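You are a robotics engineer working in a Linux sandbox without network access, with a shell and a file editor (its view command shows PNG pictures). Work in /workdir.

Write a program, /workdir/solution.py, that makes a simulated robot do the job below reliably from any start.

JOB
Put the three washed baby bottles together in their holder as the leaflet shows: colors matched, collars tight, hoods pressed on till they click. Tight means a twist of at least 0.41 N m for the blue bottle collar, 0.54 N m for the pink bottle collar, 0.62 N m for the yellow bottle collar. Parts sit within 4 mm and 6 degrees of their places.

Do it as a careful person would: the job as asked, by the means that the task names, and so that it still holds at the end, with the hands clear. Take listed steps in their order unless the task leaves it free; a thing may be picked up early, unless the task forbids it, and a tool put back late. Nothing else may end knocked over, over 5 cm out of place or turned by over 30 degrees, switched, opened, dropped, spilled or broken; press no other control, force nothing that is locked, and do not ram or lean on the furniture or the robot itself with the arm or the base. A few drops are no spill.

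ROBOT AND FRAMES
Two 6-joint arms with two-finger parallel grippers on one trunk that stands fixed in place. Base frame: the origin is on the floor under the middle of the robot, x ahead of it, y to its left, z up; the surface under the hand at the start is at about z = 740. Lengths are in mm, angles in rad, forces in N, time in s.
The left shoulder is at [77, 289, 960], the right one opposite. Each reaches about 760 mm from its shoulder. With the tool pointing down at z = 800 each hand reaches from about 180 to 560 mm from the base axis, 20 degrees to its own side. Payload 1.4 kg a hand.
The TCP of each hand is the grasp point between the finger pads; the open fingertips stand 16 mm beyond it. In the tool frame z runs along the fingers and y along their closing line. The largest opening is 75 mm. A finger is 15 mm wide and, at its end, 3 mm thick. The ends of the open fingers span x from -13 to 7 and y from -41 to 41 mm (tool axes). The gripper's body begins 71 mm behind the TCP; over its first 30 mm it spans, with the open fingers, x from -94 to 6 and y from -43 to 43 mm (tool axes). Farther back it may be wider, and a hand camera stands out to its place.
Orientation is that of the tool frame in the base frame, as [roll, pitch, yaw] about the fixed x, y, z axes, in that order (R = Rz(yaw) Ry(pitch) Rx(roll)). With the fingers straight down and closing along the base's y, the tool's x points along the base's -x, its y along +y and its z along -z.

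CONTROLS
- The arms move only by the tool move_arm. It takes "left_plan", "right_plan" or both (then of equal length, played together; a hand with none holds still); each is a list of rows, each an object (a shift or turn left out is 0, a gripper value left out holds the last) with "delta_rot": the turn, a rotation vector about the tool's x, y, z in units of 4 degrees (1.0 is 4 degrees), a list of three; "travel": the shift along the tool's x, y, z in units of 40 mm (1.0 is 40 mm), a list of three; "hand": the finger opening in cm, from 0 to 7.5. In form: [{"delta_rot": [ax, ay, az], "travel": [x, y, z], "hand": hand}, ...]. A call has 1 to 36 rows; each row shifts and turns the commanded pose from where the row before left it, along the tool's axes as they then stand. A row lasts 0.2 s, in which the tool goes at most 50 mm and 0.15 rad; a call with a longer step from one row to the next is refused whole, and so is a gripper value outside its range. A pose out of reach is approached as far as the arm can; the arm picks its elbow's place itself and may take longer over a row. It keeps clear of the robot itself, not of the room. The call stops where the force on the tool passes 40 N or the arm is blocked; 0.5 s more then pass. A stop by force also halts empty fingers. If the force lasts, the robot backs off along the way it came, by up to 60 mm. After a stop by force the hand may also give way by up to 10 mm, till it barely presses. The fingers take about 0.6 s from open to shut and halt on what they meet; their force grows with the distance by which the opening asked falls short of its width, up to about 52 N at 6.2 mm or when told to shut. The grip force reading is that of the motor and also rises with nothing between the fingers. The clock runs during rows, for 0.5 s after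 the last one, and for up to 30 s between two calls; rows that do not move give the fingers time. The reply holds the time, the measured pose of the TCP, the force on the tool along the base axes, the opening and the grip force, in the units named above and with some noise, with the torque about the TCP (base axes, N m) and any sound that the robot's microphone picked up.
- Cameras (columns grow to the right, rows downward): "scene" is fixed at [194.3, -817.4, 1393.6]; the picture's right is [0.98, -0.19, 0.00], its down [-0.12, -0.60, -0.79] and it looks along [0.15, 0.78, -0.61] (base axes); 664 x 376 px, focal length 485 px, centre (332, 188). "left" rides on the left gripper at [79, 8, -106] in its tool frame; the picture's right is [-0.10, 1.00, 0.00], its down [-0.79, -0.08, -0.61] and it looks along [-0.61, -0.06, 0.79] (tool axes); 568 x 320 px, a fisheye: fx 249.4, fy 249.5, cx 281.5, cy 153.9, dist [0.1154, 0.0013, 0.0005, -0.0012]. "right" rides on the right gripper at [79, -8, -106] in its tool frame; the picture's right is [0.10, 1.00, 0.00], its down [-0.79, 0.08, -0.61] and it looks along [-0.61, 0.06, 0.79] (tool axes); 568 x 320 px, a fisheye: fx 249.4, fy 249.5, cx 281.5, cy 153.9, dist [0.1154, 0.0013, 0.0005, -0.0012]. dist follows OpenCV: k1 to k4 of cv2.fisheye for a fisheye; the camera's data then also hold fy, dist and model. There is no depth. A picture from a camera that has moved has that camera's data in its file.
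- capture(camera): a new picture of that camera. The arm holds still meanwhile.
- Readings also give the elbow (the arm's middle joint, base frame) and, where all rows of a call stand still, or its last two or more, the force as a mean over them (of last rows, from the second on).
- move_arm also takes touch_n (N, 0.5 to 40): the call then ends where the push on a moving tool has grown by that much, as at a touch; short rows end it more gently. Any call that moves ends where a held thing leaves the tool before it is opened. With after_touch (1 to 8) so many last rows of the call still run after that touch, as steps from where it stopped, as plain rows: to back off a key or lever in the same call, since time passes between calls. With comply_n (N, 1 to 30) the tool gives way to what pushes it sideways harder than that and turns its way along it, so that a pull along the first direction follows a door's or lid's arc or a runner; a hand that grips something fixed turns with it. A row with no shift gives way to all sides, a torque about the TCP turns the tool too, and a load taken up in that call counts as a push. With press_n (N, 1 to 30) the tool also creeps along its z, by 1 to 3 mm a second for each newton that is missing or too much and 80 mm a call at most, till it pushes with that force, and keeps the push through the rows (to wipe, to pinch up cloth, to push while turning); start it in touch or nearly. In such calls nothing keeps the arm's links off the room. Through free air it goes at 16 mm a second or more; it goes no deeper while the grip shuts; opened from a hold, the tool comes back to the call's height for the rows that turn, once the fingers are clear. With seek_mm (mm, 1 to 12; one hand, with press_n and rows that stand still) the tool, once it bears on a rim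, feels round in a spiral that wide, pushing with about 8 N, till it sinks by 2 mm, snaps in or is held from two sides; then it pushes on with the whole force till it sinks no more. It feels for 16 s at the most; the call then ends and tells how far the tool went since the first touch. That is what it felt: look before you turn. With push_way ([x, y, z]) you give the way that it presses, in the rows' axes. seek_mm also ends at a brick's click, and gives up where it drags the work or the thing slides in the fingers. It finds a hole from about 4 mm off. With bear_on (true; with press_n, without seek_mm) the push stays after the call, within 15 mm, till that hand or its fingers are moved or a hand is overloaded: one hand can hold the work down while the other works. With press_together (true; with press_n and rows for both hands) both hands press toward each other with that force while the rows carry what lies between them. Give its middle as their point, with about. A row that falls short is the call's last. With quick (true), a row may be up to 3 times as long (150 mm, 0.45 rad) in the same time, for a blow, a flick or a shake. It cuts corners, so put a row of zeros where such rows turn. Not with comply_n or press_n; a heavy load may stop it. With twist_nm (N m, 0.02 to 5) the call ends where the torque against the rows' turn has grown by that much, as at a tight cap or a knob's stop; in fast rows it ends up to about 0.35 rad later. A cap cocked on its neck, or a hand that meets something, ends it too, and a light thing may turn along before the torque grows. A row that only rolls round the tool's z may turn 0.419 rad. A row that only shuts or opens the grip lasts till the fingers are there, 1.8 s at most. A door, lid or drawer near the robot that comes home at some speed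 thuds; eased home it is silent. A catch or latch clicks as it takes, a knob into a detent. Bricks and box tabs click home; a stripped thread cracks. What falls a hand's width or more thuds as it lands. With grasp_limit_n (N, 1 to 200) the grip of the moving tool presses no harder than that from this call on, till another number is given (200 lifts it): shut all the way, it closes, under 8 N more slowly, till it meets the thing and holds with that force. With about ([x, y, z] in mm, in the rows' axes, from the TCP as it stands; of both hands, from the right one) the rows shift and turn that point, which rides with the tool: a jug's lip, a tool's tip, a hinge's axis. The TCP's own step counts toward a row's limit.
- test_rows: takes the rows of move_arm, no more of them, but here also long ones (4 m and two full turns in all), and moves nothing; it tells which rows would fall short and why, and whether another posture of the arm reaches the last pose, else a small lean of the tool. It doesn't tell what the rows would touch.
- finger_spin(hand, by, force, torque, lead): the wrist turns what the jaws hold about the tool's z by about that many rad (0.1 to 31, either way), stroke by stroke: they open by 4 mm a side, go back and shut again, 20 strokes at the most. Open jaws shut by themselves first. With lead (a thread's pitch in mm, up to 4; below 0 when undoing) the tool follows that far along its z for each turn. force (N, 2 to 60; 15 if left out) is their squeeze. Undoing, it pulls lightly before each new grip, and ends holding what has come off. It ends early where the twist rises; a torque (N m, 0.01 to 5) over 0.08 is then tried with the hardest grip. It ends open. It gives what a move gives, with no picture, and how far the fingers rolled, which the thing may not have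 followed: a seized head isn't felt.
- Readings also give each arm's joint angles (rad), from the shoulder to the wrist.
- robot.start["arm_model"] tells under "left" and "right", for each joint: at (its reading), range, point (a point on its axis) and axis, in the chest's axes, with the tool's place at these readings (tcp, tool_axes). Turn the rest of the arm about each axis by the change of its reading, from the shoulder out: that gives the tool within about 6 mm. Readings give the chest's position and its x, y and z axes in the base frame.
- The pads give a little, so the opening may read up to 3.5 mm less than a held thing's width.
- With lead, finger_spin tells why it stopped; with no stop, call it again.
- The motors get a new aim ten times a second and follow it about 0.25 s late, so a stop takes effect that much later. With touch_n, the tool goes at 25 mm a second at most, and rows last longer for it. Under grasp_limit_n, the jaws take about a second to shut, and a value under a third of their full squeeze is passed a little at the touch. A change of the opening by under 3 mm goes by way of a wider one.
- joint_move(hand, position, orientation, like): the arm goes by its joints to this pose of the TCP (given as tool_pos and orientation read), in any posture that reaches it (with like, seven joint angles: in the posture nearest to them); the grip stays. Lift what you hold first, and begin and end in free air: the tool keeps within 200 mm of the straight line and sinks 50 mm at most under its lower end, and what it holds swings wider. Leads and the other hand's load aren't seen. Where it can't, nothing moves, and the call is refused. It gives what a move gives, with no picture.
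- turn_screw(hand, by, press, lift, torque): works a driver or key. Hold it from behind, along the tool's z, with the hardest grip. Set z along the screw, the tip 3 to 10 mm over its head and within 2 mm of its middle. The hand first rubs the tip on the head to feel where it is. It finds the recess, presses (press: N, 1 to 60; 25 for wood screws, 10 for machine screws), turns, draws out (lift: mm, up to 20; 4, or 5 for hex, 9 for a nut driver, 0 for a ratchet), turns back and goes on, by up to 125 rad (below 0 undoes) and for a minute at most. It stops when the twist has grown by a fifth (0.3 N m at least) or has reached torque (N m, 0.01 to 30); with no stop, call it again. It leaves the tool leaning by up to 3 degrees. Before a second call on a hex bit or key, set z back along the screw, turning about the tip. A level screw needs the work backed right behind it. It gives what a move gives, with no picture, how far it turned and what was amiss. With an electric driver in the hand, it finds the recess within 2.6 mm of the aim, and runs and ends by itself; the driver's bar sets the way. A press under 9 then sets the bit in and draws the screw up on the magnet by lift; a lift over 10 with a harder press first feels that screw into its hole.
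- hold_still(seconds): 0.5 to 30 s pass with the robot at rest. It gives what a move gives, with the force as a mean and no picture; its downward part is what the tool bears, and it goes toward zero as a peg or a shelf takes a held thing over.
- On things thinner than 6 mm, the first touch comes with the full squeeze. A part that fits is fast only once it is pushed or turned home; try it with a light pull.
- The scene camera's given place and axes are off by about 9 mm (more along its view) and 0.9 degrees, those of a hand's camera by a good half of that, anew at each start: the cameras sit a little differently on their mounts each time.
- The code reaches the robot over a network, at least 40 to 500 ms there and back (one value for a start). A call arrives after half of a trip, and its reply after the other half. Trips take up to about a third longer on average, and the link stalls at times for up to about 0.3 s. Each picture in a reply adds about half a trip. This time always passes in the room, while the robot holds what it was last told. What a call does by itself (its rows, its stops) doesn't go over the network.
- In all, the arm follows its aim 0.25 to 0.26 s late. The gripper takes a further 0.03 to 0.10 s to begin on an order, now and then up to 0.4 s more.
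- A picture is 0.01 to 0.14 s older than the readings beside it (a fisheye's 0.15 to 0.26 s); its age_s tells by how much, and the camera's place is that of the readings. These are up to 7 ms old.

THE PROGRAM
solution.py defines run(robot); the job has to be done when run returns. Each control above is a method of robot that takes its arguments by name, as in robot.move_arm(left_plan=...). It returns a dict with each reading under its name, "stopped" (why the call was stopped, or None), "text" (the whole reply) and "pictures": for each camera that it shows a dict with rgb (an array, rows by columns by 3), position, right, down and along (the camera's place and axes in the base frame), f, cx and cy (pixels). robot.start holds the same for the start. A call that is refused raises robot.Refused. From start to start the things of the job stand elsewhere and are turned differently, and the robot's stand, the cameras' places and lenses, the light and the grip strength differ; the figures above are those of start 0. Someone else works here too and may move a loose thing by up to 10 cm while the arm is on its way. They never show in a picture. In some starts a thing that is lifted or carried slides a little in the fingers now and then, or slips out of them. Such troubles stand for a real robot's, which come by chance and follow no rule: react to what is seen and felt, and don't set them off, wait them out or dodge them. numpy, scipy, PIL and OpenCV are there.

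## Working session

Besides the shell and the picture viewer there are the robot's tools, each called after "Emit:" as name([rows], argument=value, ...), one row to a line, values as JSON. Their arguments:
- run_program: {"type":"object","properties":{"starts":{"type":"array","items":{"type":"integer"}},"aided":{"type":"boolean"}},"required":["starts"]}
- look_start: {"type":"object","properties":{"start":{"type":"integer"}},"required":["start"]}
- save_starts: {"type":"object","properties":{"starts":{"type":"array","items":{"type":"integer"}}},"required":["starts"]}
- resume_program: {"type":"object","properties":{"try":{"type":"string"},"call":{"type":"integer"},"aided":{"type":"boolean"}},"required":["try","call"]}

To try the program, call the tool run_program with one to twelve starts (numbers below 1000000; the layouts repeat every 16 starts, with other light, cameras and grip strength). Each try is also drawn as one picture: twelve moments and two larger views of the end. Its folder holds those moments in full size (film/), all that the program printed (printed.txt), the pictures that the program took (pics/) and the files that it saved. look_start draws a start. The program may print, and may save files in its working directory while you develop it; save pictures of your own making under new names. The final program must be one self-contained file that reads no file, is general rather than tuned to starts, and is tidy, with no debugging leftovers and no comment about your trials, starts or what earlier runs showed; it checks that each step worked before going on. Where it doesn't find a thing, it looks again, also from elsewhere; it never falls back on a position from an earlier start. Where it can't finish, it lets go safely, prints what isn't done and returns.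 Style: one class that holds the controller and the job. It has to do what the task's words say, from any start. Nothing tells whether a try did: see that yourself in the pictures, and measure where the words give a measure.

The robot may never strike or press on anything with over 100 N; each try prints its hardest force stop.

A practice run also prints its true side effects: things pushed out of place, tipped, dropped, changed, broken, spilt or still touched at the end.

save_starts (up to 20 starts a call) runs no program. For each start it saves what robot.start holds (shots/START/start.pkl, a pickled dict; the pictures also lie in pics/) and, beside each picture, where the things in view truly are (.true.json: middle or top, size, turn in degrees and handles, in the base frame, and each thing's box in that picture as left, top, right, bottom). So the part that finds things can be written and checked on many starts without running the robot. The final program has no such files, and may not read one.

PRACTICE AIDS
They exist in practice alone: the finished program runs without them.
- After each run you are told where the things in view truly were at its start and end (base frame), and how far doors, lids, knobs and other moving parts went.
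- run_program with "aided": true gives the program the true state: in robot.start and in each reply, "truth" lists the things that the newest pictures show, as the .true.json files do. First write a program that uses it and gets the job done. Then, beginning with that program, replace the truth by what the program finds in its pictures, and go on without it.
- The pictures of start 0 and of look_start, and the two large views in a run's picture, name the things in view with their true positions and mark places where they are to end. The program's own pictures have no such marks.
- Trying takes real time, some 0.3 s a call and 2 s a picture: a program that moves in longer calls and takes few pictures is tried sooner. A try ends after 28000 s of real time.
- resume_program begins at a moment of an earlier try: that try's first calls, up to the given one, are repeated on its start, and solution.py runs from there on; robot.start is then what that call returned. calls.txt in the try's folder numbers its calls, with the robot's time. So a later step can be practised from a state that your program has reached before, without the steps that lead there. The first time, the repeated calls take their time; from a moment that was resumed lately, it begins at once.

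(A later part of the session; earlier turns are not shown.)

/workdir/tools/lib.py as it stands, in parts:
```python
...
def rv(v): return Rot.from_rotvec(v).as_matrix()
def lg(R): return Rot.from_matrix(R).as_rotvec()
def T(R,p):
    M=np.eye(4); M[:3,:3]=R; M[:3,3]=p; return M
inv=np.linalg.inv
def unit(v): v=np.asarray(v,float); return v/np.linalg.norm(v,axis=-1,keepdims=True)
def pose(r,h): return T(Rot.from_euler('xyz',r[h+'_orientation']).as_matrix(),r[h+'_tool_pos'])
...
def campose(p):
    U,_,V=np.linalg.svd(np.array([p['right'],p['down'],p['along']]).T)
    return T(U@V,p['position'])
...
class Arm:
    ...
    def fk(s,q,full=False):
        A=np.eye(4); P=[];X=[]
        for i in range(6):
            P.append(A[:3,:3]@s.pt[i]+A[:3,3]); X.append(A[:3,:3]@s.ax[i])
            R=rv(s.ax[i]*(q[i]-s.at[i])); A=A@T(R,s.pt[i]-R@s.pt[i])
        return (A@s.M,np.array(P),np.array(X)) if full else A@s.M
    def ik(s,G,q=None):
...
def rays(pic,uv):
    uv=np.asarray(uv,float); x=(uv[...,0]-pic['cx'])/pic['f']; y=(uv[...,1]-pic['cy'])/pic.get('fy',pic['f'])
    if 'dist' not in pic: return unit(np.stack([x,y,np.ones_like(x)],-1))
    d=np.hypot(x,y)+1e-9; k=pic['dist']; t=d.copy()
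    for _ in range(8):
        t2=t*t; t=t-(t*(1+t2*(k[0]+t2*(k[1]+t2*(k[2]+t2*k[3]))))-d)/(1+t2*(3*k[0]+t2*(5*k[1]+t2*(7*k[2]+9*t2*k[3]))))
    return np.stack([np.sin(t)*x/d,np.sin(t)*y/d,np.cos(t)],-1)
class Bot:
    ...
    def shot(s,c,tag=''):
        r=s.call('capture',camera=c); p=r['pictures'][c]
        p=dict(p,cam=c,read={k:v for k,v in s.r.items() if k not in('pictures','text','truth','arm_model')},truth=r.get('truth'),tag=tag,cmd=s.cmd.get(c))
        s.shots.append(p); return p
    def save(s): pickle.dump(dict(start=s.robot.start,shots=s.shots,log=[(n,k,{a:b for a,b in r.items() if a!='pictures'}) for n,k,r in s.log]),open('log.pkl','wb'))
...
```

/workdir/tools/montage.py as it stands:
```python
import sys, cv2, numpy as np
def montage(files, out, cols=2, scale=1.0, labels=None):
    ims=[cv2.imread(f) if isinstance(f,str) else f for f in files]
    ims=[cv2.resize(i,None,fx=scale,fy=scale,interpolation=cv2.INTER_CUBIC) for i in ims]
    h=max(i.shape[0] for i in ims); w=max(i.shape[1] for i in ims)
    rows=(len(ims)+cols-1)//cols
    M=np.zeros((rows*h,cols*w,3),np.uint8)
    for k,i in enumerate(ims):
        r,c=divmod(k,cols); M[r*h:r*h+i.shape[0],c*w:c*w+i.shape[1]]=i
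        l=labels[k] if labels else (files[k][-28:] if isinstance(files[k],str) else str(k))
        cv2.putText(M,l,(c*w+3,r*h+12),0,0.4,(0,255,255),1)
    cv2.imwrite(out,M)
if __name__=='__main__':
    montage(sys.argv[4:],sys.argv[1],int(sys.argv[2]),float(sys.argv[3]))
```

View /workdir/view/a.png

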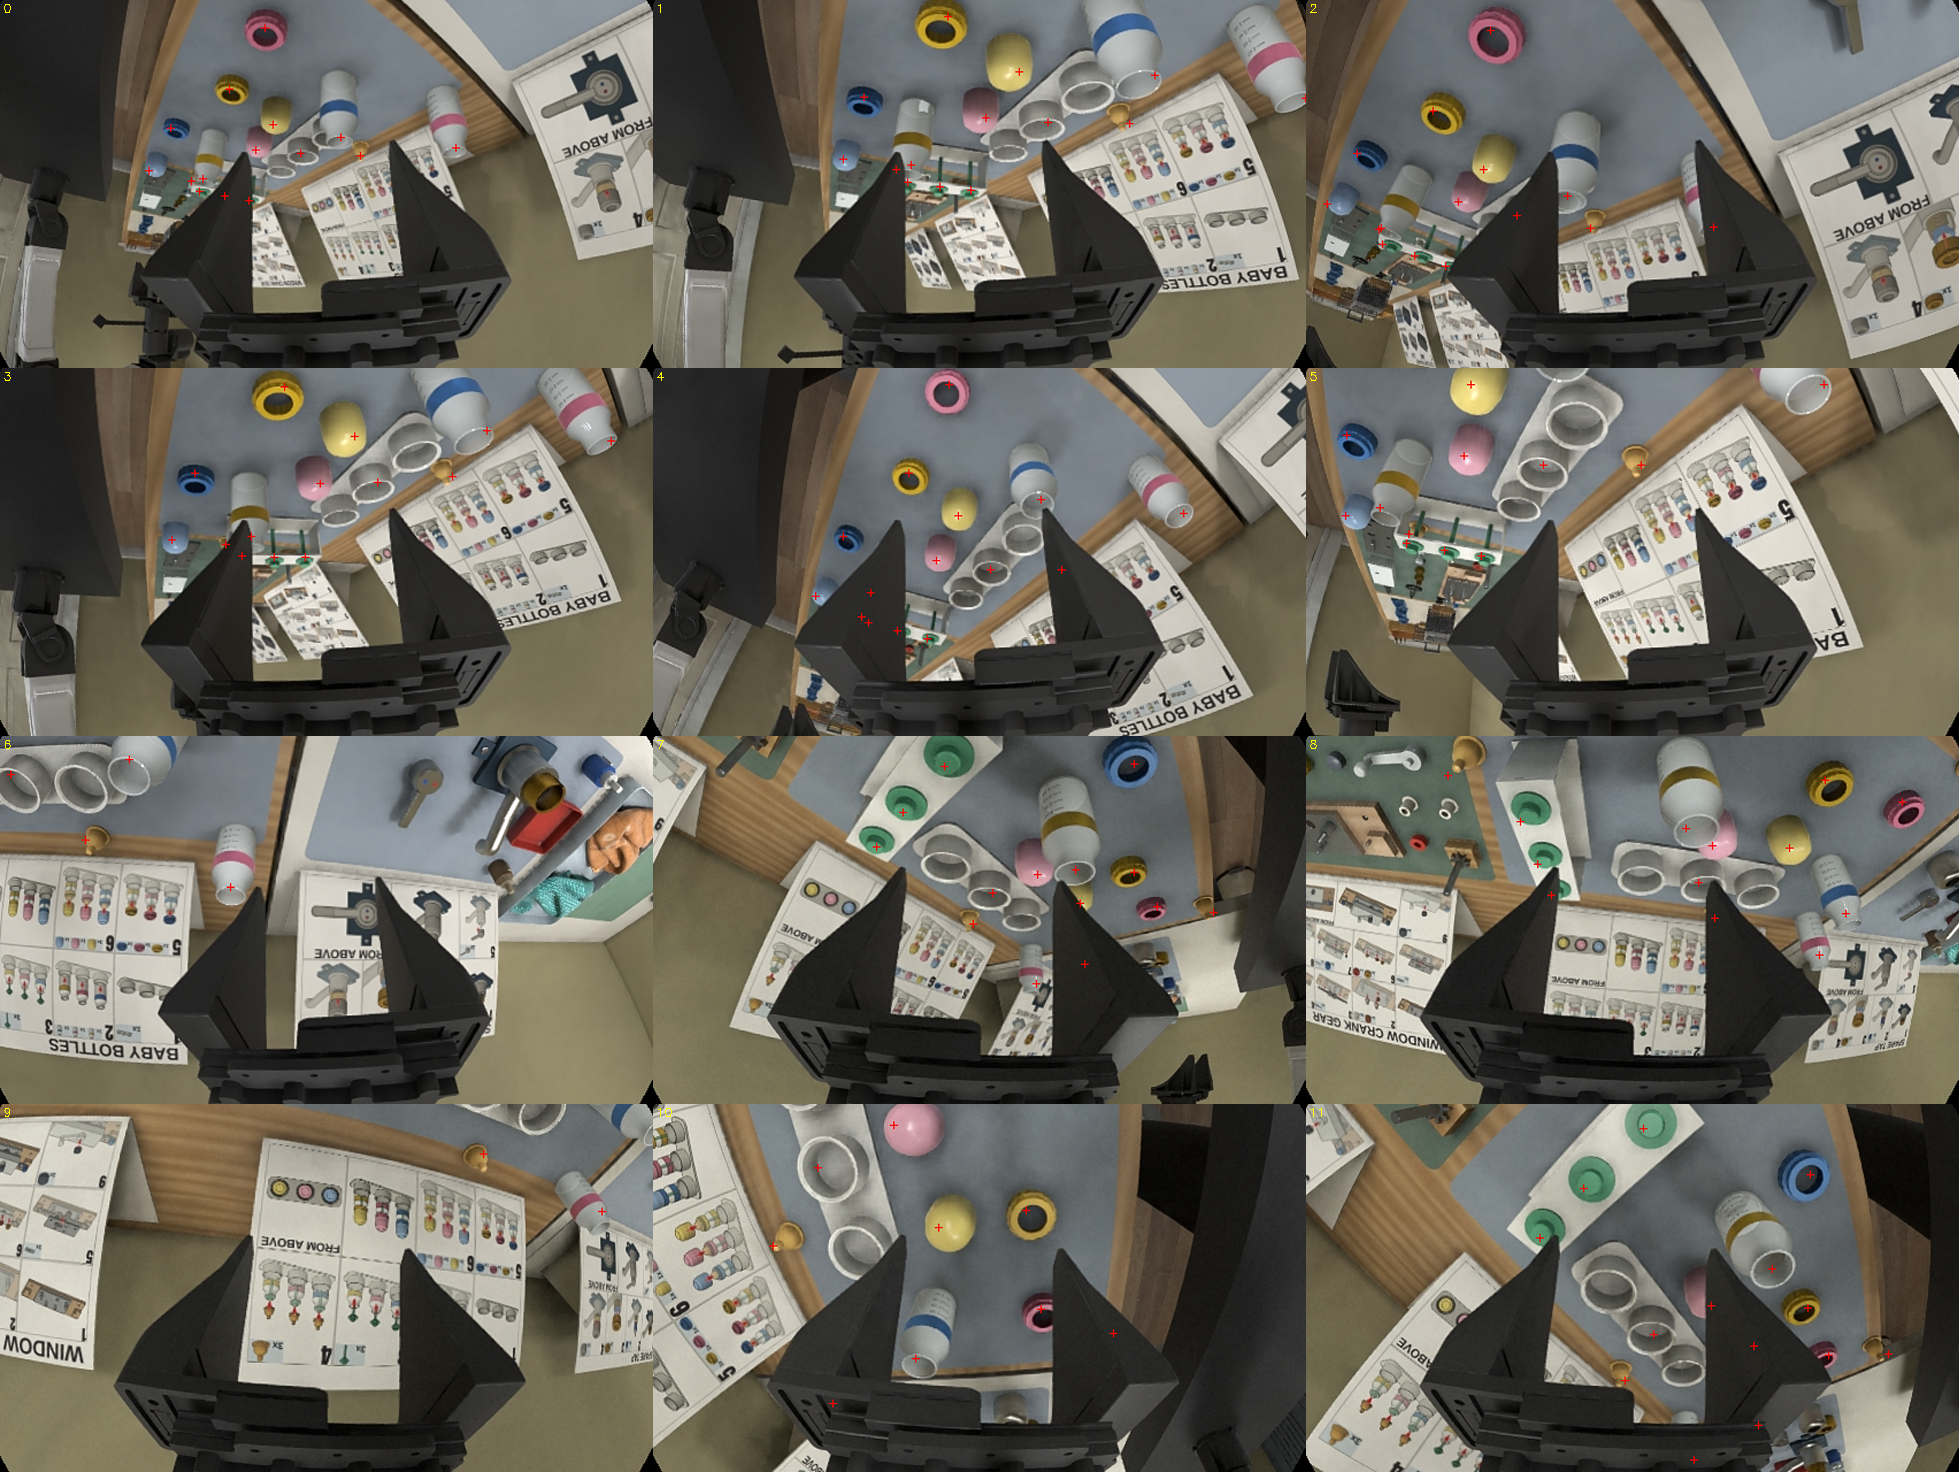

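```bash
cd /workdir; cat > tools/ba.py <<'E'
import sys; sys.path.insert(0,'/workdir/tools')
from lib import *
import scipy.sparse as sp, scipy.sparse.linalg as spl
def feats(p,mask):
    g=cv2.cvtColor(p['rgb'],cv2.COLOR_RGB2GRAY)
    k,d=cv2.SIFT_create(1500,3,0.02,10,1.6,enable_precise_upscale=True).detectAndCompute(g,mask)
    d=np.sqrt(d/d.sum(1,keepdims=True))
    return np.array([x.pt for x in k]),d.astype(np.float32)
def gmask(shots):
    g=np.array([cv2.cvtColor(p['rgb'],cv2.COLOR_RGB2GRAY) for p in shots])
    m=(np.percentile(g,85,axis=0)<85).astype(np.uint8)
    return (1-cv2.dilate(m,np.ones((11,11))))*255
def tracks(S):
    M={h:gmask([p for p in S if p['cam']==h]) for h in set(p['cam'] for p in S)}
    F=[feats(p,M[p['cam']]) for p in S]; C=[campose(p) for p in S]; R=[rays(p,f[0]) for p,f in zip(S,F)]
    off=np.cumsum([0]+[len(f[0]) for f in F]); par=list(range(off[-1])); mem={}
    def find(a):
        while par[a]!=a: par[a]=par[par[a]]; a=par[a]
        return a
    E=[]
    for i in range(len(S)):
        for j in range(i):
            sim=F[i][1]@F[j][1].T
            a=sim.argmax(1); s2=np.partition(sim,-2,axis=1)[:,-2:]; d=np.sqrt(np.maximum(2-2*s2,0))
            ii=np.nonzero((d[:,1]<.75*d[:,0])&(sim.argmax(0)[a]==np.arange(len(a))))[0]; jj=a[ii]
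            if len(ii)<15: continue
            u=R[i][ii]@C[i][:3,:3].T; v=R[j][jj]@C[j][:3,:3].T; t=C[i][:3,3]-C[j][:3,3]
            if np.linalg.norm(t)>50:
                ok=abs((unit(np.cross(u,t))*v).sum(1))<.13; ii=ii[ok]; jj=jj[ok]
            ok=(R[i][ii,2]>.35)&(R[j][jj,2]>.35); ii=ii[ok]; jj=jj[ok]
            if len(ii)<15: continue
            _,m=cv2.findEssentialMat(R[i][ii,:2]/R[i][ii,2:],R[j][jj,:2]/R[j][jj,2:],np.eye(3),cv2.RANSAC,.999,.004)
            if m is None or m.sum()<15: continue
            m=m.ravel()>0
            E+=[(d[x,1],off[i]+x,off[j]+y,i,j) for x,y in zip(ii[m],jj[m])]
    for _,a,b,i,j in sorted(E):
        ra,rb=find(a),find(b)
        if ra==rb: continue
        ma=mem.get(ra,{i:a}); mb=mem.get(rb,{j:b})
        if set(ma)&set(mb): continue
        par[ra]=rb; mb.update(ma); mem[rb]=mb; mem.pop(ra,None)
    ci=[];pi=[];ry=[];uv=[];n=0
    for m in mem.values():
        if len(m)<4: continue
        cs=np.array([C[i][:3,3] for i in m])
        if np.ptp(cs,axis=0).max()<60: continue
        for i,a in m.items(): ci.append(i); pi.append(n); ry.append(R[i][a-off[i]]); uv.append(F[i][0][a-off[i]])
        n+=1
    return np.array(ci),np.array(pi),np.array(ry),np.array(uv)
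def skew(v):
    z=np.zeros(len(v)); return np.stack([z,-v[:,2],v[:,1],v[:,2],z,-v[:,0],-v[:,1],v[:,0],z],1).reshape(-1,3,3)
def triang(C,ci,pi,ry):
    d=np.einsum('nij,nj->ni',C[ci,:3,:3],ry); A=np.eye(3)-d[:,:,None]*d[:,None]
    H=np.zeros((pi.max()+1,3,3)); g=np.zeros((pi.max()+1,3)); np.add.at(H,pi,A); np.add.at(g,pi,np.einsum('nij,nj->ni',A,C[ci,:3,3]))
    return np.linalg.solve(H+1e-6*np.eye(3),g[...,None])[...,0]
def ba(C0,ci,pi,ry):
    C=C0.copy(); X=triang(C,ci,pi,ry); n=len(C); m=len(X)
    e1=unit(np.cross(ry,[0,1,0])); B=np.stack([e1,np.cross(ry,e1)],1)*250
    for it,sc in enumerate([20,20,10,10,5,5,3,2,2,1,1,.7,.7,.5,.5,.5,.5,.5]):
        if it in(3,6): X=triang(C,ci,pi,ry)
        R=C[ci,:3,:3]; Y=np.einsum('nji,nj->ni',R,X[pi]-C[ci,:3,3]); d=np.linalg.norm(Y,axis=1); u=Y/d[:,None]
        r=np.einsum('nij,nj->ni',B,u); e=np.linalg.norm(r,axis=1); w=np.sqrt(1/(1+(e/sc)**2))*((u*ry).sum(1)>0)*(d>60)
        G=B@(np.eye(3)-u[:,:,None]*u[:,None])/d[:,None,None]*w[:,None,None]
        Jx=G@R.transpose(0,2,1); Jc=np.concatenate([-Jx,G@skew(Y)],2); N=len(ci)
        rows=np.arange(2*N).reshape(N,2,1)
        A=sp.csr_matrix((Jc.ravel(),(np.broadcast_to(rows,Jc.shape).ravel(),np.broadcast_to(ci[:,None,None]*6+np.arange(6),Jc.shape).ravel())),(2*N,6*n))
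        P=sp.csr_matrix((Jx.ravel(),(np.broadcast_to(rows,Jx.shape).ravel(),np.broadcast_to(pi[:,None,None]*3+np.arange(3),Jx.shape).ravel())),(2*N,3*m))
        V=np.zeros((m,3,3)); np.add.at(V,pi,Jx.transpose(0,2,1)@Jx); Vi=sp.block_diag(inv(V+1e-5*np.eye(3)),format='csr')
        rr=(r*w[:,None]).ravel(); W=A.T@P
        pw=np.tile([1/30]*3+[1/.2]*3,n)**2
        pr=np.concatenate([np.r_[c[:3,3]-c0[:3,3],lg(c0[:3,:3].T@c[:3,:3])] for c,c0 in zip(C,C0)])
        H=(A.T@A-W@Vi@W.T).toarray()+np.diag(pw); g=A.T@rr-W@(Vi@(P.T@rr))+pw*pr
        dc=-np.linalg.solve(H,g); X=X-(Vi@(P.T@rr+W.T@dc)).reshape(-1,3)
        for k,x in enumerate(dc.reshape(-1,6)): C[k,:3,3]+=x[:3]; C[k,:3,:3]=C[k,:3,:3]@rv(x[3:])
    print('obs',len(e),'pts',m,'median',np.median(e),'inl',(e<1.5).mean())
    return C,X,e
if __name__=='__main__':
    d=sys.argv[1]; D=pickle.load(open(d+'/log.pkl','rb'))
    S=[p for p in D['shots'] if p['cam']!='scene' and p['tag']!='hand']
    ci,pi,ry,uv=tracks(S); C0=np.array([campose(p) for p in S])
    C,X,e=ba(C0,ci,pi,ry)
    print(np.bincount(ci,e<1.5).astype(int))
    pickle.dump(dict(S=S,C=C,X=X,e=e,ci=ci,pi=pi,ry=ry,uv=uv,start=D['start']),open(d+'/ba.pkl','wb'))
E
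time python3 tools/ba.py runs/004_start0; python3 tools/ba.py runs/004_start5
```

```text
obs 36216 pts 3152 median 0.22621913572398744 inl 0.8349624475370002
[274 366 257 411 430 341 374 223 389 513 281 386 383 401 378 347 348 264 337 296 371 473 544 417 250 536 562 563 536 522 238 423 241 416 325 438 510 338 377 504 534 532
 514 519 304 173 189 403 397 382 387 234 505 505 498 526 481 489 190 280 323 256 353 277 174 208 376 223 246 250 242 233 195 355  86 190 286 255 427 306 363 201 197 207
 178 207]
obs 42900 pts 3809 median 0.2320649207085857 inl 0.857925407925408
[453 203 358 697 538 548 579 409 684 721 469 568 588 580 566 549 351 453 602 341 473 673 819 763 379 858 897 865 875 823 398 582 426 682 347 674 641 594 463 567 564 560
 561 573 251 192 238 374 273 329 270 246 452 432 439 430 429 434 197 296 303 329 283 347 172 179 313 244 220 223 247 205 203 225  97 225 273 197 350 254 457 165 174 185
 170 169]
real	1m12.647s
user	2m12.825s
sys	0m1.277s
```

```bash
cd /workdir; cat > /tmp/a.py <<'E'
import sys; sys.path.insert(0,'/workdir/tools')
from lib import *
from scipy.optimize import least_squares
B=pickle.load(open(sys.argv[1]+'/ba.pkl','rb')); S=B['S']; C=B['C']; st=B['start']
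A={h:Arm(st,h) for h in('left','right')}; H=['left','right']
Q=np.array([np.array(p['read'][p['cam']+'_joint angles'])[J] for p in S])
Mt={h:inv(pose(st,h))@campose(st['pictures'][h]) for h in H}
for i,p in enumerate(S):
    Q[i]=A[p['cam']].ik(campose(p)@inv(Mt[p['cam']]),Q[i]) if A[p['cam']].ik(campose(p)@inv(Mt[p['cam']]),Q[i]) is not None else Q[i]
def tau(a,q):
    M,P,X=a.fk(q,True)
    coms=[(1,(P[1]+P[2])/2,1.2),(2,(P[2]+P[3])/2,.9),(3,(P[3]+P[4])/2,.45),(4,P[5],.4),(5,(M@[-43,0,-90,1])[:3],.6)]
    return np.array([sum(np.cross(c-P[j],[0,0,-9.81*m])@X[j] for k,c,m in coms if k>=j)/1000 for j in range(6)])
TA=np.array([tau(A[p['cam']],q) for p,q in zip(S,Q)])
DQ=np.array([np.sign(Q[i]-Q[i-1]) for i in range(len(Q))])
X6=lambda x:T(rv(x[3:]/100),x[:3])
def fit(terms,show=False):
    def res(x):
        G=X6(x[:6]); out=[]; per=(len(x)-7)//2
        for i,p in enumerate(S):
            h=p['cam']; y=x[7+per*H.index(h):][:per]; q=Q[i].copy()
            for k,t in enumerate(terms): q+=y[6+6*k:12+6*k]/100*{'o':1,'t':TA[i],'s':np.sin(Q[i]),'c':np.cos(Q[i]),'g':Q[i]-Q.mean(0),'b':DQ[i],'s2':np.sin(2*Q[i]),'c2':np.cos(2*Q[i]),'st':np.tanh(TA[i]/.1)}[t]
            M=A[h].fk(q)@Mt[h]@X6(y[:6]); c=C[i].copy(); c[:3,3]=(c[:3,3]-[400,0,900])*(1+x[6]/100)+[400,0,900]; c=G@c
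            out.append(np.r_[c[:3,3]-M[:3,3],200*lg(c[:3,:3]@M[:3,:3].T)])
        return np.r_[np.ravel(out),x*.03]
    r=least_squares(res,np.zeros(7+2*(6+6*len(terms))),max_nfev=4)
    e=r.fun[:6*len(S)].reshape(-1,6); print(terms,'rms',e.std(0)*[1,1,1,.286,.286,.286])
    print(' gauge',r.x[:7]); 
    for h,y in zip(H,r.x[7:].reshape(2,-1)):
        print(' ',h,'mount',y[:6]*[1,1,1,.573,.573,.573]); 
        for k,t in enumerate(terms): print('   ',t,y[6+6*k:12+6*k]*.573)
    return e
for t in sys.argv[2:]: e=fit(t.split(','))
np.save('/tmp/e.npy',e)
print(Q.std(0),TA.mean(0),TA.std(0))
E
time python3 /tmp/a.py runs/004_start0 o o,t,b
```

```text
['o'] rms [1.56 1.58 1.37 0.34 0.21 0.21]
 gauge [-0.64 -0.04 -0.32  0.    0.08  0.2   1.98]
  left mount [ 1.36 -0.71 -2.22  0.04 -0.08  0.45]
    o [ 0.42 -0.55  0.49  0.94  0.1  -1.41]
  right mount [-1.24  1.2   0.79  0.34  0.13 -0.15]
    o [-0.15 -0.09  0.44  0.75  1.27 -1.05]
['o', 't', 'b'] rms [1.4  1.31 1.32 0.34 0.21 0.15]
 gauge [-0.77 -0.06 -0.51 -0.01  0.08  0.26  1.87]
  left mount [ 1.45 -0.61 -2.16 -0.01 -0.01  0.44]
    o [ 0.42 -0.55 -0.11  0.67  0.08 -1.42]
    t [-0.   -0.01  0.15  0.31  0.17 -0.  ]
    b [-0.17  0.03 -0.01 -0.01 -0.09 -0.01]
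  right mount [-1.2   1.34  0.96  0.34  0.17 -0.15]
    o [-0.13 -0.23  0.02  0.52  1.32 -1.03]
    t [-0.    0.02  0.09  0.4  -0.09  0.  ]
    b [-0.15 -0.04  0.04  0.09 -0.02 -0.11]
[0.27 0.33 0.42 0.27 0.2  0.43] [0.   7.21 5.17 0.52 0.02 0.  ] [0.   2.31 0.28 0.28 0.1  0.  ]
real	0m8.134s
user	0m8.700s
sys	0m0.151s
```

```bash
cd /workdir; time python3 /tmp/a.py runs/004_start0 o,s,c,s2,c2,b | head -1;  python3 /tmp/a.py runs/004_start5 o o,t,b,g;  python3 /tmp/a.py runs/004_start0 o,g; python3 -c "
import numpy as np
np.set_printoptions(precision=1,suppress=True,linewidth=200)
e=np.load('/tmp/e.npy'); print(np.hstack([e[:43],e[43:]])*([1,1,1,2.86,2.86,2.86]*2))"
```

```text
['o', 's', 'c', 's2', 'c2', 'b'] rms [1.16 1.04 1.22 0.34 0.18 0.19]
['o'] rms [3.53 3.62 3.22 0.69 0.99 0.33]
 gauge [-0.3   0.06 -0.25  0.07 -0.08 -0.98  1.35]
  left mount [ 0.06 -0.89 -1.13 -0.42 -0.68  1.42]
    o [ 1.11 -0.82  0.46  0.03  0.31 -1.61]
  right mount [-0.54  0.17 -0.5   0.76  0.62 -0.  ]
    o [-0.89  0.06  0.56  1.63  0.09 -0.77]
['o', 't', 'b', 'g'] rms [3.02 2.36 3.12 0.7  0.87 0.32]
 gauge [-0.39  0.05 -0.42  0.05 -0.36 -0.88  1.29]
  left mount [-0.01 -0.72 -0.92 -0.48 -0.6   1.49]
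    o [ 1.22 -0.45  0.02 -0.3   0.35 -1.57]
    t [ 0.   -0.18  0.32 -0.11  0.1  -0.  ]
    b [-0.23  0.13 -0.03 -0.01 -0.17  0.11]
    g [-0.09  0.4  -0.42  0.01 -0.18  0.16]
  right mount [-0.52  0.47 -0.41  0.68  0.52 -0.05]
    o [-0.71 -0.    0.06  1.32  0.09 -0.72]
    t [ 0.   -0.09  0.24  0.58 -0.05 -0.  ]
    b [-0.17  0.03 -0.05  0.19  0.02 -0.05]
    g [-0.59  0.03 -0.67  0.43  0.09 -0.03]
[0.29 0.33 0.42 0.27 0.2  0.43] [0.   7.18 5.17 0.52 0.02 0.  ] [0.   2.32 0.27 0.28 0.1  0.  ]
['o', 'g'] rms [1.48 1.38 1.38 0.34 0.21 0.22]
 gauge [-0.64 -0.07 -0.26  0.    0.1   0.15  1.83]
  left mount [ 1.38 -0.6  -2.09  0.   -0.07  0.46]
    o [ 0.48 -0.46  0.42  0.95  0.09 -1.42]
    g [-0.58  0.04  0.01 -0.07 -0.27  0.12]
  right mount [-1.21  1.18  0.75  0.4   0.15 -0.15]
    o [-0.17 -0.05  0.4   0.68  1.28 -1.03]
    g [-0.24  0.12  0.05  0.06  0.14 -0.36]
[0.27 0.33 0.42 0.27 0.2  0.43] [0.   7.21 5.17 0.52 0.02 0.  ] [0.   2.31 0.28 0.28 0.1  0.  ]
[[ 0.6 -0.9  2.2  2.  -3.1  2.5 -2.5 -2.7  2.8 -2.9 -2.3  0.5]
 [ 0.7 -1.5 -1.3  1.7 -4.8 -4.   0.4 -1.4 -1.3  1.5 -2.7 -2.4]
 [ 0.6  1.2 -1.2 -5.  -1.4  5.8  1.   0.3  1.5  4.  -2.3 -1. ]
 [ 0.6  2.  -1.2 -2.1  0.1  3.7 -0.8  2.1 -1.3  3.7 -1.7  2. ]
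 [-0.   1.2 -0.6 -0.  -3.  -0.2 -1.2 -0.9  0.9 -2.7 -1.2 -0.1]
 [-0.4 -0.8  3.  -3.6 -2.   2.7  2.4 -2.4 -0.6 -7.  -2.1  0.3]
 [-2.8 -0.3  1.7 -3.7  0.5 -0.1 -0.8  0.8  1.2 -3.9  0.7  2.2]
 [ 1.5  0.9  1.2  0.3  0.9  4.1  1.1 -0.5 -0.5 -5.4 -1.1  0.3]
 [-0.8 -0.4  1.  -4.2 -1.  -1.7 -0.   0.2  0.5 -0.1 -0.9  0.6]
 [ 2.2  1.9 -1.4  2.8 -1.4  1.9 -3.3 -2.8 -0.6 -0.3 -2.6  0.8]
 [-1.6 -1.4  1.4  1.1 -2.2 -2.1  0.3 -0.5 -1.  -0.4 -2.5 -0.8]
 [ 1.4  0.2 -0.1 -1.   2.7  0.4 -0.1 -0.3 -1.3 -0.5 -2.6 -1. ]
 [ 1.3  0.  -0.  -1.2  2.3  0.5  0.2 -0.3 -0.7 -0.5 -2.6 -0.8]
 [ 1.3  0.3 -0.  -1.3  2.5  0.4  0.1 -0.2 -0.7 -0.3 -2.4 -0.8]
 [ 1.3  0.   0.1 -1.2  2.8  0.4  0.4 -1.3 -0.7  0.1 -2.3 -3. ]
 [ 1.5  0.2 -0.4 -1.8  2.7  0.6 -0.7  1.6  1.8  2.5  0.4  1.6]
 [ 1.7 -0.4  1.  -3.8 -1.5  1.  -2.1 -0.5  2.8  2.2  1.   1.9]
 [-1.4  0.1 -0.1 -6.9 -3.8  0.  -4.8 -1.3 -0.2  3.4  5.9 -0.2]
 [ 2.7  1.4 -0.8  1.6 -1.9  1.8 -0.4 -1.   0.2  0.9 -0.9 -2.6]
 [ 2.1  0.4 -1.8  7.4 -3.7  1.2  1.3 -0.8 -0.4 -3.8 -1.   1.3]
 [ 2.2 -0.4 -1.2  4.3 -1.2 -1.5 -0.6 -0.5  1.6 -6.2 -0.3  3. ]
 [-1.1  0.7 -2.7  5.5 -3.  -1.5 -0.5  0.3  2.2 -5.6 -0.6  3.3]
 [ 0.6  0.5 -1.8  2.9 -1.7 -2.4  2.  -2.4  0.   0.5 -6.4 -2.8]
 [ 1.4  1.8 -2.7  3.  -2.2 -1.8 -0.   0.   1.3 -5.2  0.3 -1.8]
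 [ 0.1 -0.2  0.2  0.7 -2.7  0.8  1.4  1.7 -0.3 -3.8  3.  -2.7]
 [-1.1  1.9 -1.3  2.3 -0.7 -1.8  1.3  1.2 -1.1 -2.2  1.4 -1.8]
 [-1.1  1.8 -1.7  2.2 -1.3 -2.   1.2  1.2 -0.5 -3.3  2.1 -2. ]
 [-1.3  2.  -1.7  2.2 -1.2 -1.9  0.1  2.6  0.2 -2.7  1.3  1.6]
 [-2.5  0.2 -1.5  2.3 -0.6 -4.4  1.4  1.4  0.  -2.6  1.2 -1.1]
 [-2.4  0.1 -1.7  2.8 -0.4 -3.9 -1.  -0.1  0.3  0.1  0.4  2.2]
 [ 1.  -2.4  0.9  2.1 -2.3  2.8 -0.7  1.2 -0.9 -1.7  1.9 -0.3]
 [ 0.9  0.3 -1.   4.7 -1.6 -0.1  0.7  1.9  0.3  5.4  1.9  0.7]
 [-0.1 -0.2 -1.1  2.  -2.5 -2.9  0.2  2.3 -1.   4.8 -2.6  1.4]
 [ 0.9 -0.1 -1.2  3.  -2.8 -1.   0.1 -1.3 -0.2  4.6 -4.  -4.6]
 [ 2.5 -0.8  1.2  5.3 -0.7  4.1  2.  -1.4 -2.2 -0.5 -8.3 -4.7]
 [ 1.3 -0.7 -0.6  1.8 -0.7 -2.2 -0.  -0.9 -0.5 -6.7 -1.4  0.4]
 [-0.2  0.5 -0.5 -2.5 -0.7 -2.7  2.6 -0.5 -0.9 -7.7 -2.7 -2.6]
 [ 0.4  2.   0.7  0.2  0.2  3.3  0.2 -1.7 -0.4 -5.  -1.6  0.8]
 [ 2.4 -1.7 -0.   2.4 -2.   3.2  0.5  2.3  0.8  1.7  1.6  2.1]
 [-1.9 -2.1  3.2 -2.5 -0.6 -0.5 -0.2  1.8  0.2  2.2  0.9  2.1]
 [-2.2 -2.3  2.9 -2.3 -1.  -0.4 -0.2  2.   0.6  1.5  1.8  1.7]
 [-2.2 -2.2  3.2 -2.7 -1.2 -0.3  0.2  1.9  0.5  2.1  1.1  1.9]
 [-2.6 -2.6  3.1 -2.9 -2.2  0.   0.5 -0.2  0.4  1.9  0.6 -1.4]]
real	0m14.559s
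user	0m14.103s
sys	0m0.150s
```

```bash
cd /workdir; python3 -c "import matplotlib" ; cat >> /tmp/a.py <<'E'
import cv2
def plot(xs,ys,out,names=None):
    n=len(xs); m=len(ys); W=230; Hh=150
    im=np.full((Hh*m,W*n,3),255,np.uint8)
    for a,x in enumerate(xs):
        for b,y in enumerate(ys):
            cv2.rectangle(im,(a*W,b*Hh),(a*W+W,b*Hh+Hh),(180,180,180))
            cv2.putText(im,'%.2f..%.2f | %.1f..%.1f'%(x.min(),x.max(),y.min(),y.max()),(a*W+2,b*Hh+10),0,.33,(0,0,0))
            for u,v in zip(x,y): cv2.circle(im,(int(a*W+8+(u-x.min())/np.ptp(x)*(W-16)),int(b*Hh+Hh-6-(v-y.min())/np.ptp(y)*(Hh-20))),2,(200,0,0),-1)
    cv2.imwrite(out,im)
for h in H:
    I=[i for i,p in enumerate(S) if p['cam']==h]; dq=[]
    for i in I:
        M,P,X=A[h].fk(Q[i],True); c=(M@Mt[h])[:3,3]
        Jm=np.vstack([np.cross(X,c-P).T,200*X.T]); dq.append(np.degrees(np.linalg.solve(Jm,e[i])))
    plot(list(Q[I].T),list(np.array(dq).T),f'view/{h}.png')
E
python3 /tmp/a.py runs/004_start5 o >/dev/null; python3 tools/montage.py view/a.png 1 1 view/left.png view/right.png
```

```text
Traceback (most recent call last):
  File "<string>", line 1, in <module>
    import matplotlib
ModuleNotFoundError: No module named 'matplotlib'
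```

View /workdir/view/a.png

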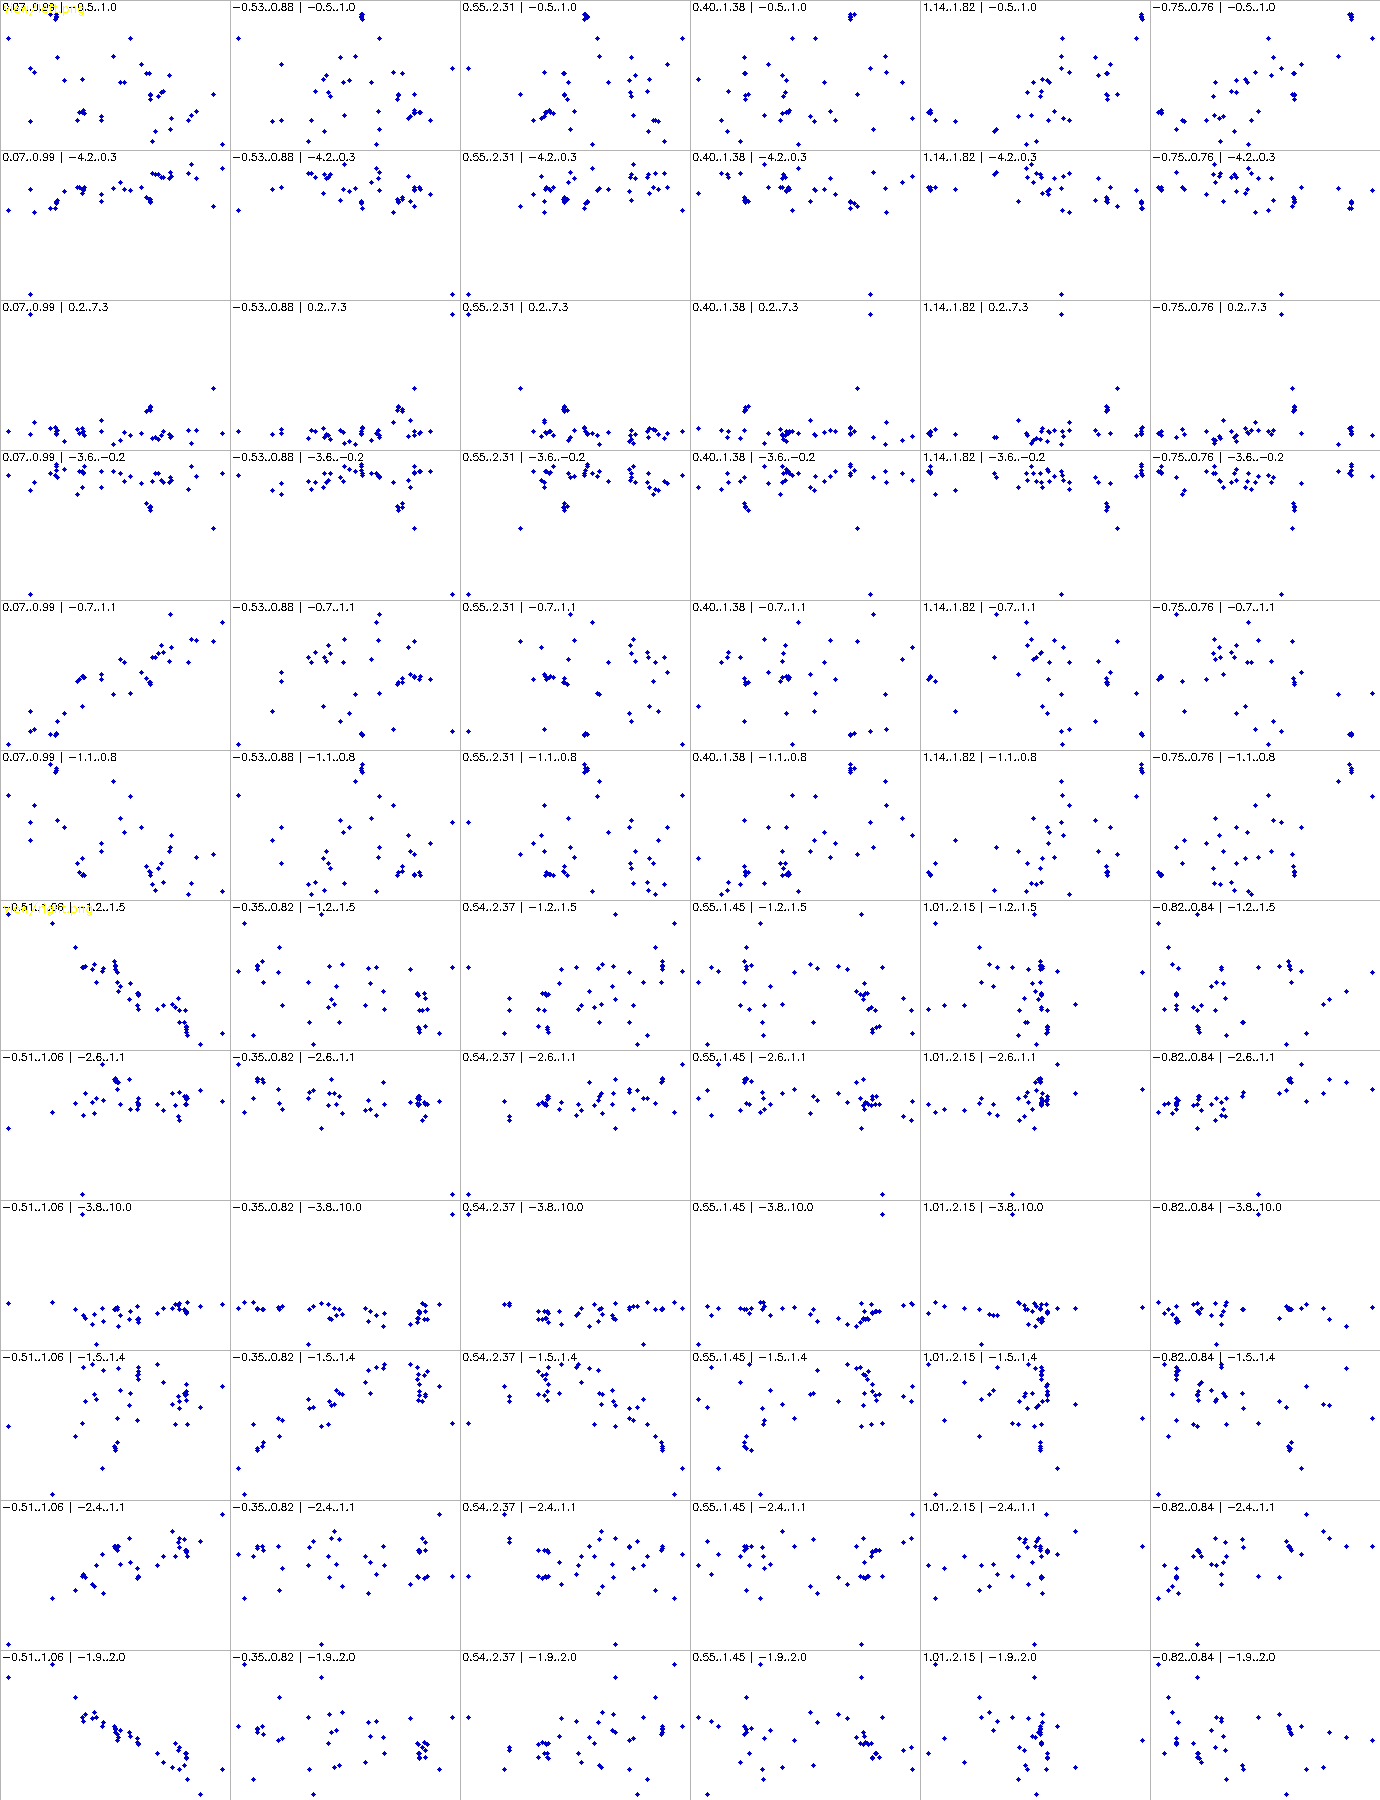

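```bash
cd /workdir; cat > /tmp/b.py <<'E'
import sys; sys.path.insert(0,'/workdir/tools')
from lib import *
from scipy.optimize import least_squares
X6=lambda x:T(rv(x[3:]/100),x[:3])
for d in sys.argv[1:]:
    B=pickle.load(open(d+'/ba.pkl','rb')); S=B['S']; C=B['C']; st=B['start']
    for h in('left','right'):
        A=Arm(st,h); I=[i for i,p in enumerate(S) if p['cam']==h]
        Mt=inv(pose(st,h))@campose(st['pictures'][h])
        Q=np.array([np.array(S[i]['read'][h+'_joint angles'])[J] for i in I]); P=np.array([campose(S[i])@inv(Mt) for i in I])
        for mode in ('','o','og','ogb'):
            def res(x):
                G=X6(x[:6]); out=[]
                for n,i in enumerate(I):
                    dq=x[13:19]*('o' in mode)+x[19:25]*(Q[n]-Q.mean(0))*('g' in mode)+x[25:31]*np.sign(Q[n]-Q[n-1])*('b' in mode)
                    M=A.fk(Q[n]+dq/100)@inv(A.fk(Q[n]))@P[n]@Mt@X6(x[7:13]); c=C[i].copy(); c[:3,3]=(c[:3,3]-[400,0,900])*(1+x[6]/100)+[400,0,900]; c[:3,3]-=[400,0,900]; c=G@c; c[:3,3]+=[400,0,900]
                    out.append(np.r_[c[:3,3]-M[:3,3],200*lg(c[:3,:3]@M[:3,:3].T)])
                return np.r_[np.ravel(out),x*.03]
            r=least_squares(res,np.zeros(31),x_scale=10,max_nfev=8); x=r.x
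            e=r.fun[:6*len(I)].reshape(-1,6); print(d[-6:],h,mode,'rms',e.std(0)*[1,1,1,.286,.286,.286],'G',x[:7],'mount',x[7:13]); 
            if mode: print('      ',x[13:19]*.573,x[19:25]*.573,x[25:31]*.573)
E
python3 /tmp/b.py runs/004_start0 runs/004_start5
```

```text
start0 left  rms [1.03 1.01 1.65 0.41 0.25 0.21] G [ 5.18  3.58  1.1  -0.67  0.36  1.36  2.69] mount [ 6.75 -0.08 -8.4   1.24 -1.55  1.91]
start0 left o rms [0.58 0.68 0.74 0.13 0.12 0.18] G [-3.29  3.48 -1.63 -0.19  2.73  0.67  2.2 ] mount [14.29  1.94 -7.36 -0.2  -4.69  7.19]
       [ 0.31  0.48  0.17  1.59 -0.76  3.54] [0. 0. 0. 0. 0. 0.] [0. 0. 0. 0. 0. 0.]
start0 left og rms [0.46 0.64 0.6  0.09 0.07 0.14] G [-3.93  4.07  0.43 -0.09  2.97  0.74  1.85] mount [13.99  2.56 -6.53 -0.77 -4.48  7.13]
       [ 0.31  0.5  -0.2   2.35 -0.78  3.47] [-0.44  0.27 -0.02 -0.12 -1.14 -0.07] [0. 0. 0. 0. 0. 0.]
start0 left ogb rms [0.31 0.34 0.59 0.08 0.07 0.08] G [-3.97  4.06 -0.19 -0.1   3.01  0.75  1.89] mount [14.04  2.42 -6.77 -0.61 -4.53  7.14]
       [ 0.28  0.51 -0.11  2.18 -0.79  3.5 ] [-0.11  0.33 -0.01 -0.08 -0.85 -0.09] [-0.15 -0.04 -0.02 -0.02 -0.06 -0.03]
start0 right  rms [1.18 1.52 1.93 0.51 0.52 0.21] G [2.34 7.71 4.09 1.23 0.66 1.12 3.34] mount [-6.4   5.03 -2.49  2.42  1.39 -1.98]
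start0 right o rms [0.42 0.74 0.72 0.14 0.19 0.15] G [-0.13  0.1   2.71  0.12  1.85  0.12  2.49] mount [-12.29   5.6    1.49   0.     5.41  -6.16]
       [-0.54  0.01  0.01  2.18  1.14  3.22] [0. 0. 0. 0. 0. 0.] [0. 0. 0. 0. 0. 0.]
start0 right og rms [0.43 0.66 0.6  0.1  0.14 0.15] G [-2.34 -1.84  5.66 -0.05  1.99  0.14  1.74] mount [-4.59  5.17  2.51 -0.13  1.42 -1.27]
       [-0.51 -0.39 -0.23  3.01  1.14 -0.4 ] [-0.23  0.14 -0.43 -0.69 -0.44 -0.02] [0. 0. 0. 0. 0. 0.]
start0 right ogb rms [0.37 0.44 0.55 0.09 0.14 0.1 ] G [-2.51 -1.99  5.83 -0.07  2.01  0.19  1.69] mount [ 1.74  5.32  2.65 -0.15 -1.78  2.87]
       [-0.56 -0.39 -0.26  3.05  1.14 -3.45] [-0.01  0.15 -0.49 -0.73 -0.26  0.01] [-0.14 -0.03  0.02 -0.01 -0.07 -0.02]
start5 left  rms [0.62 0.72 1.01 0.2  0.14 0.18] G [ 1.53  2.91 -2.72 -0.11  2.69  0.87  2.78] mount [ 5.35 -2.   -9.23  0.24 -3.78  4.42]
start5 left o rms [0.59 0.69 0.59 0.11 0.12 0.17] G [-1.3   1.05 -9.27 -0.1   4.04  0.45  2.85] mount [-0.04 -2.12 -8.96  0.05 -0.74  1.51]
       [ 0.14  0.65  0.44 -0.26 -0.74 -2.34] [0. 0. 0. 0. 0. 0.] [0. 0. 0. 0. 0. 0.]
start5 left og rms [0.43 0.62 0.46 0.07 0.07 0.13] G [-2.03  1.72 -6.86  0.    4.27  0.52  2.47] mount [-8.13 -1.31 -7.62 -0.49  3.23 -3.31]
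       [ 0.14  0.64 -0.01  0.62 -0.76 -5.89] [-0.43  0.27 -0.03 -0.26 -1.11 -0.04] [0. 0. 0. 0. 0. 0.]
start5 left ogb rms [0.31 0.35 0.45 0.06 0.06 0.08] G [-2.02  1.68 -7.31  0.01  4.3   0.53  2.51] mount [-5.9  -1.55 -7.94 -0.33  2.12 -1.95]
       [ 0.11  0.64  0.05  0.48 -0.77 -4.88] [-0.11  0.32  0.01 -0.19 -0.8  -0.06] [-0.14 -0.02 -0.03 -0.03 -0.06 -0.03]
start5 right  rms [3.54 2.4  4.12 1.4  1.33 0.2 ] G [ 0.21  8.59 -1.73  0.33 -0.99  0.75  6.08] mount [-4.89 -1.52 -8.86  4.31  2.89 -0.69]
start5 right o rms [2.29 1.29 3.41 0.15 1.24 0.14] G [-8.53 -3.4   7.89 -0.01  3.07 -1.01  3.74] mount [ 25.88   2.74   0.17  -0.01 -12.87  16.84]
       [ -1.32   0.42  -2.44   7.1   -0.86 -13.78] [0. 0. 0. 0. 0. 0.] [0. 0. 0. 0. 0. 0.]
start5 right og rms [2.43 1.23 3.05 0.25 1.02 0.2 ] G [-16.93 -11.74  18.28  -0.55   3.02  -1.02   0.91] mount [ 6.93  1.52  0.53  0.08 -3.95  4.21]
       [-1.26 -1.56 -1.81  8.62 -0.88 -4.93] [-0.27 -0.11 -2.42 -2.06 -0.44 -0.12] [0. 0. 0. 0. 0. 0.]
start5 right ogb rms [2.44 1.16 3.05 0.25 1.02 0.17] G [-16.83 -11.99  18.    -0.57   3.1   -1.05   0.9 ] mount [ 6.82  1.56  0.5   0.07 -3.84  4.05]
       [-1.34 -1.51 -1.81  8.62 -0.9  -4.87] [-0.16 -0.15 -2.41 -2.   -0.31 -0.19] [-0.1   0.02 -0.01 -0.03 -0.07  0.05]
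```

```bash
cd /workdir; cat > /tmp/b.py <<'E'
import sys; sys.path.insert(0,'/workdir/tools')
from lib import *
from scipy.optimize import least_squares
X6=lambda x:T(rv(x[3:]/100),x[:3])
def tau(a,q):
    M,P,X=a.fk(q,True)
    coms=[(1,(P[1]+P[2])/2,1.2),(2,(P[2]+P[3])/2,.9),(3,(P[3]+P[4])/2,.45),(4,P[5],.4),(5,(M@[-43,0,-90,1])[:3],.6)]
    return np.array([sum(np.cross(c-P[j],[0,0,-9.81*m])@X[j] for k,c,m in coms if k>=j)/1000 for j in range(6)])
d=sys.argv[1]
B=pickle.load(open(d+'/ba.pkl','rb')); S=B['S']; C=B['C']; st=B['start']
H=['left','right']; A={h:Arm(st,h) for h in H}
Mt={h:inv(pose(st,h))@campose(st['pictures'][h]) for h in H}
Q=np.array([np.array(p['read'][p['cam']+'_joint angles'])[J] for p in S]); TA=np.array([tau(A[p['cam']],q) for p,q in zip(S,Q)])
K=[inv(A[p['cam']].fk(q))@campose(p) for p,q in zip(S,Q)]
bl=np.zeros_like(Q)
for i in range(1,len(Q)): bl[i]=np.clip(bl[i-1]+(Q[i]-Q[i-1])/.004,-1,1)
F={'o':np.ones_like(Q),'t':TA-TA.mean(0),'b':bl,'g':Q-Q.mean(0),'s':np.tanh(TA/.03)}
for mode in sys.argv[2:]:
    per=6+6*len(mode)
    def res(x):
        G=X6(x[:6]); out=[]
        for i,p in enumerate(S):
            h=p['cam']; y=x[7+per*H.index(h):][:per]
            dq=sum(y[6+6*k:12+6*k]*F[t][i] for k,t in enumerate(mode))
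            M=A[h].fk(Q[i]+dq/100)@K[i]@X6(y[:6]); c=C[i].copy(); c[:3,3]=(c[:3,3]-[400,0,900])*(1+x[6]/100); c=G@c; c[:3,3]+=[400,0,900]
            out.append(np.r_[c[:3,3]-M[:3,3],200*lg(c[:3,:3]@M[:3,:3].T)])
        return np.r_[np.ravel(out),x*np.r_[[.01]*7,np.tile(np.r_[[.15]*3,[.8]*3,[.1]*(per-6)],2)]]
    x=np.zeros(7+2*per); w=1
    for it in range(5):
        r=res(x); Jm=np.array([(res(x+1e-3*v)-r)/1e-3 for v in np.eye(len(x))]).T
        if it>1: e=r[:6*len(S)].reshape(-1,6); w=np.r_[np.repeat(1/np.sqrt(1+(e**2).sum(1)/4),6),np.ones(len(x))]
        x=x-np.linalg.lstsq(Jm*np.reshape(w,(-1,1)),r*w,rcond=None)[0]
    e=res(x)[:6*len(S)].reshape(-1,6); print(mode,'mad',1.48*np.median(abs(e),0)*[1,1,1,.286,.286,.286],'G',x[:7])
    for h,y in zip(H,x[7:].reshape(2,-1)):
        print(' ',h,'mount',y[:6]*[1,1,1,.573,.573,.573]); 
        for k,t in enumerate(mode): print('   ',t,y[6+6*k:12+6*k]*.573)
for i in range(len(S)):
    if np.linalg.norm(e[i])>2.5: print(i,S[i]['cam'],e[i]*[1,1,1,.286,.286,.286],Q[i],TA[i])
E
python3 /tmp/b.py runs/004_start5 otb;  python3 /tmp/b.py runs/004_start0 otb
```

```text
otb mad [0.3  0.3  0.51 0.06 0.06 0.05] G [-10.6   -8.45  -5.98   0.15   4.03  -2.42   2.66]
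  left mount [-2.09 -1.22 -8.31 -0.11  0.13  0.2 ]
    o [ 1.83  0.49 -0.02  0.47 -0.63 -3.17]
    t [-0.    0.05  0.19  0.01  1.03  0.03]
    b [-0.15 -0.01 -0.01 -0.03 -0.08 -0.05]
  right mount [ 1.53 -1.03  0.95 -0.18  0.1   0.  ]
    o [-2.04  0.07  0.81  4.77 -1.06 -1.46]
    t [ 0.    0.06 -0.19  0.88  1.28 -0.09]
    b [-0.13 -0.04  0.01 -0.02 -0.05 -0.03]
60 right [-14.41   0.12 -19.61  -0.12   7.25  -0.06] [ 0.04  0.81  0.55  1.32  1.46 -0.04] [ 0.   10.5   4.95  0.72  0.06 -0.  ]
61 right [14.05  1.09 12.66  0.22 -3.   -0.16] [ 0.14  0.03  2.04  0.55  1.29 -0.36] [ 0.    5.57  5.33  0.79  0.14 -0.  ]
otb mad [0.33 0.34 0.63 0.05 0.1  0.05] G [-3.41  1.47 -0.76 -0.18  2.62  0.55  2.22]
  left mount [ 3.17  1.67 -6.5  -0.18  0.41  0.25]
    o [ 0.48  0.45 -0.16  1.91 -0.72 -1.3 ]
    t [-0.    0.04  0.43 -0.26  1.1  -0.07]
    b [-0.16 -0.02  0.02 -0.01 -0.08 -0.04]
  right mount [-1.98  4.44  2.65 -0.1   0.19  0.15]
    o [-0.24  0.26  0.    2.53  1.09 -1.42]
    t [ 0.    0.06 -0.05  0.56  0.86  0.05]
    b [-0.14 -0.03  0.03  0.01 -0.07 -0.04]
60 right [-2.03  0.07 -2.31 -0.15  0.55 -0.06] [ 0.04  0.85  0.51  1.41  1.46 -0.04] [ 0.   10.57  4.84  0.62  0.06 -0.  ]
```

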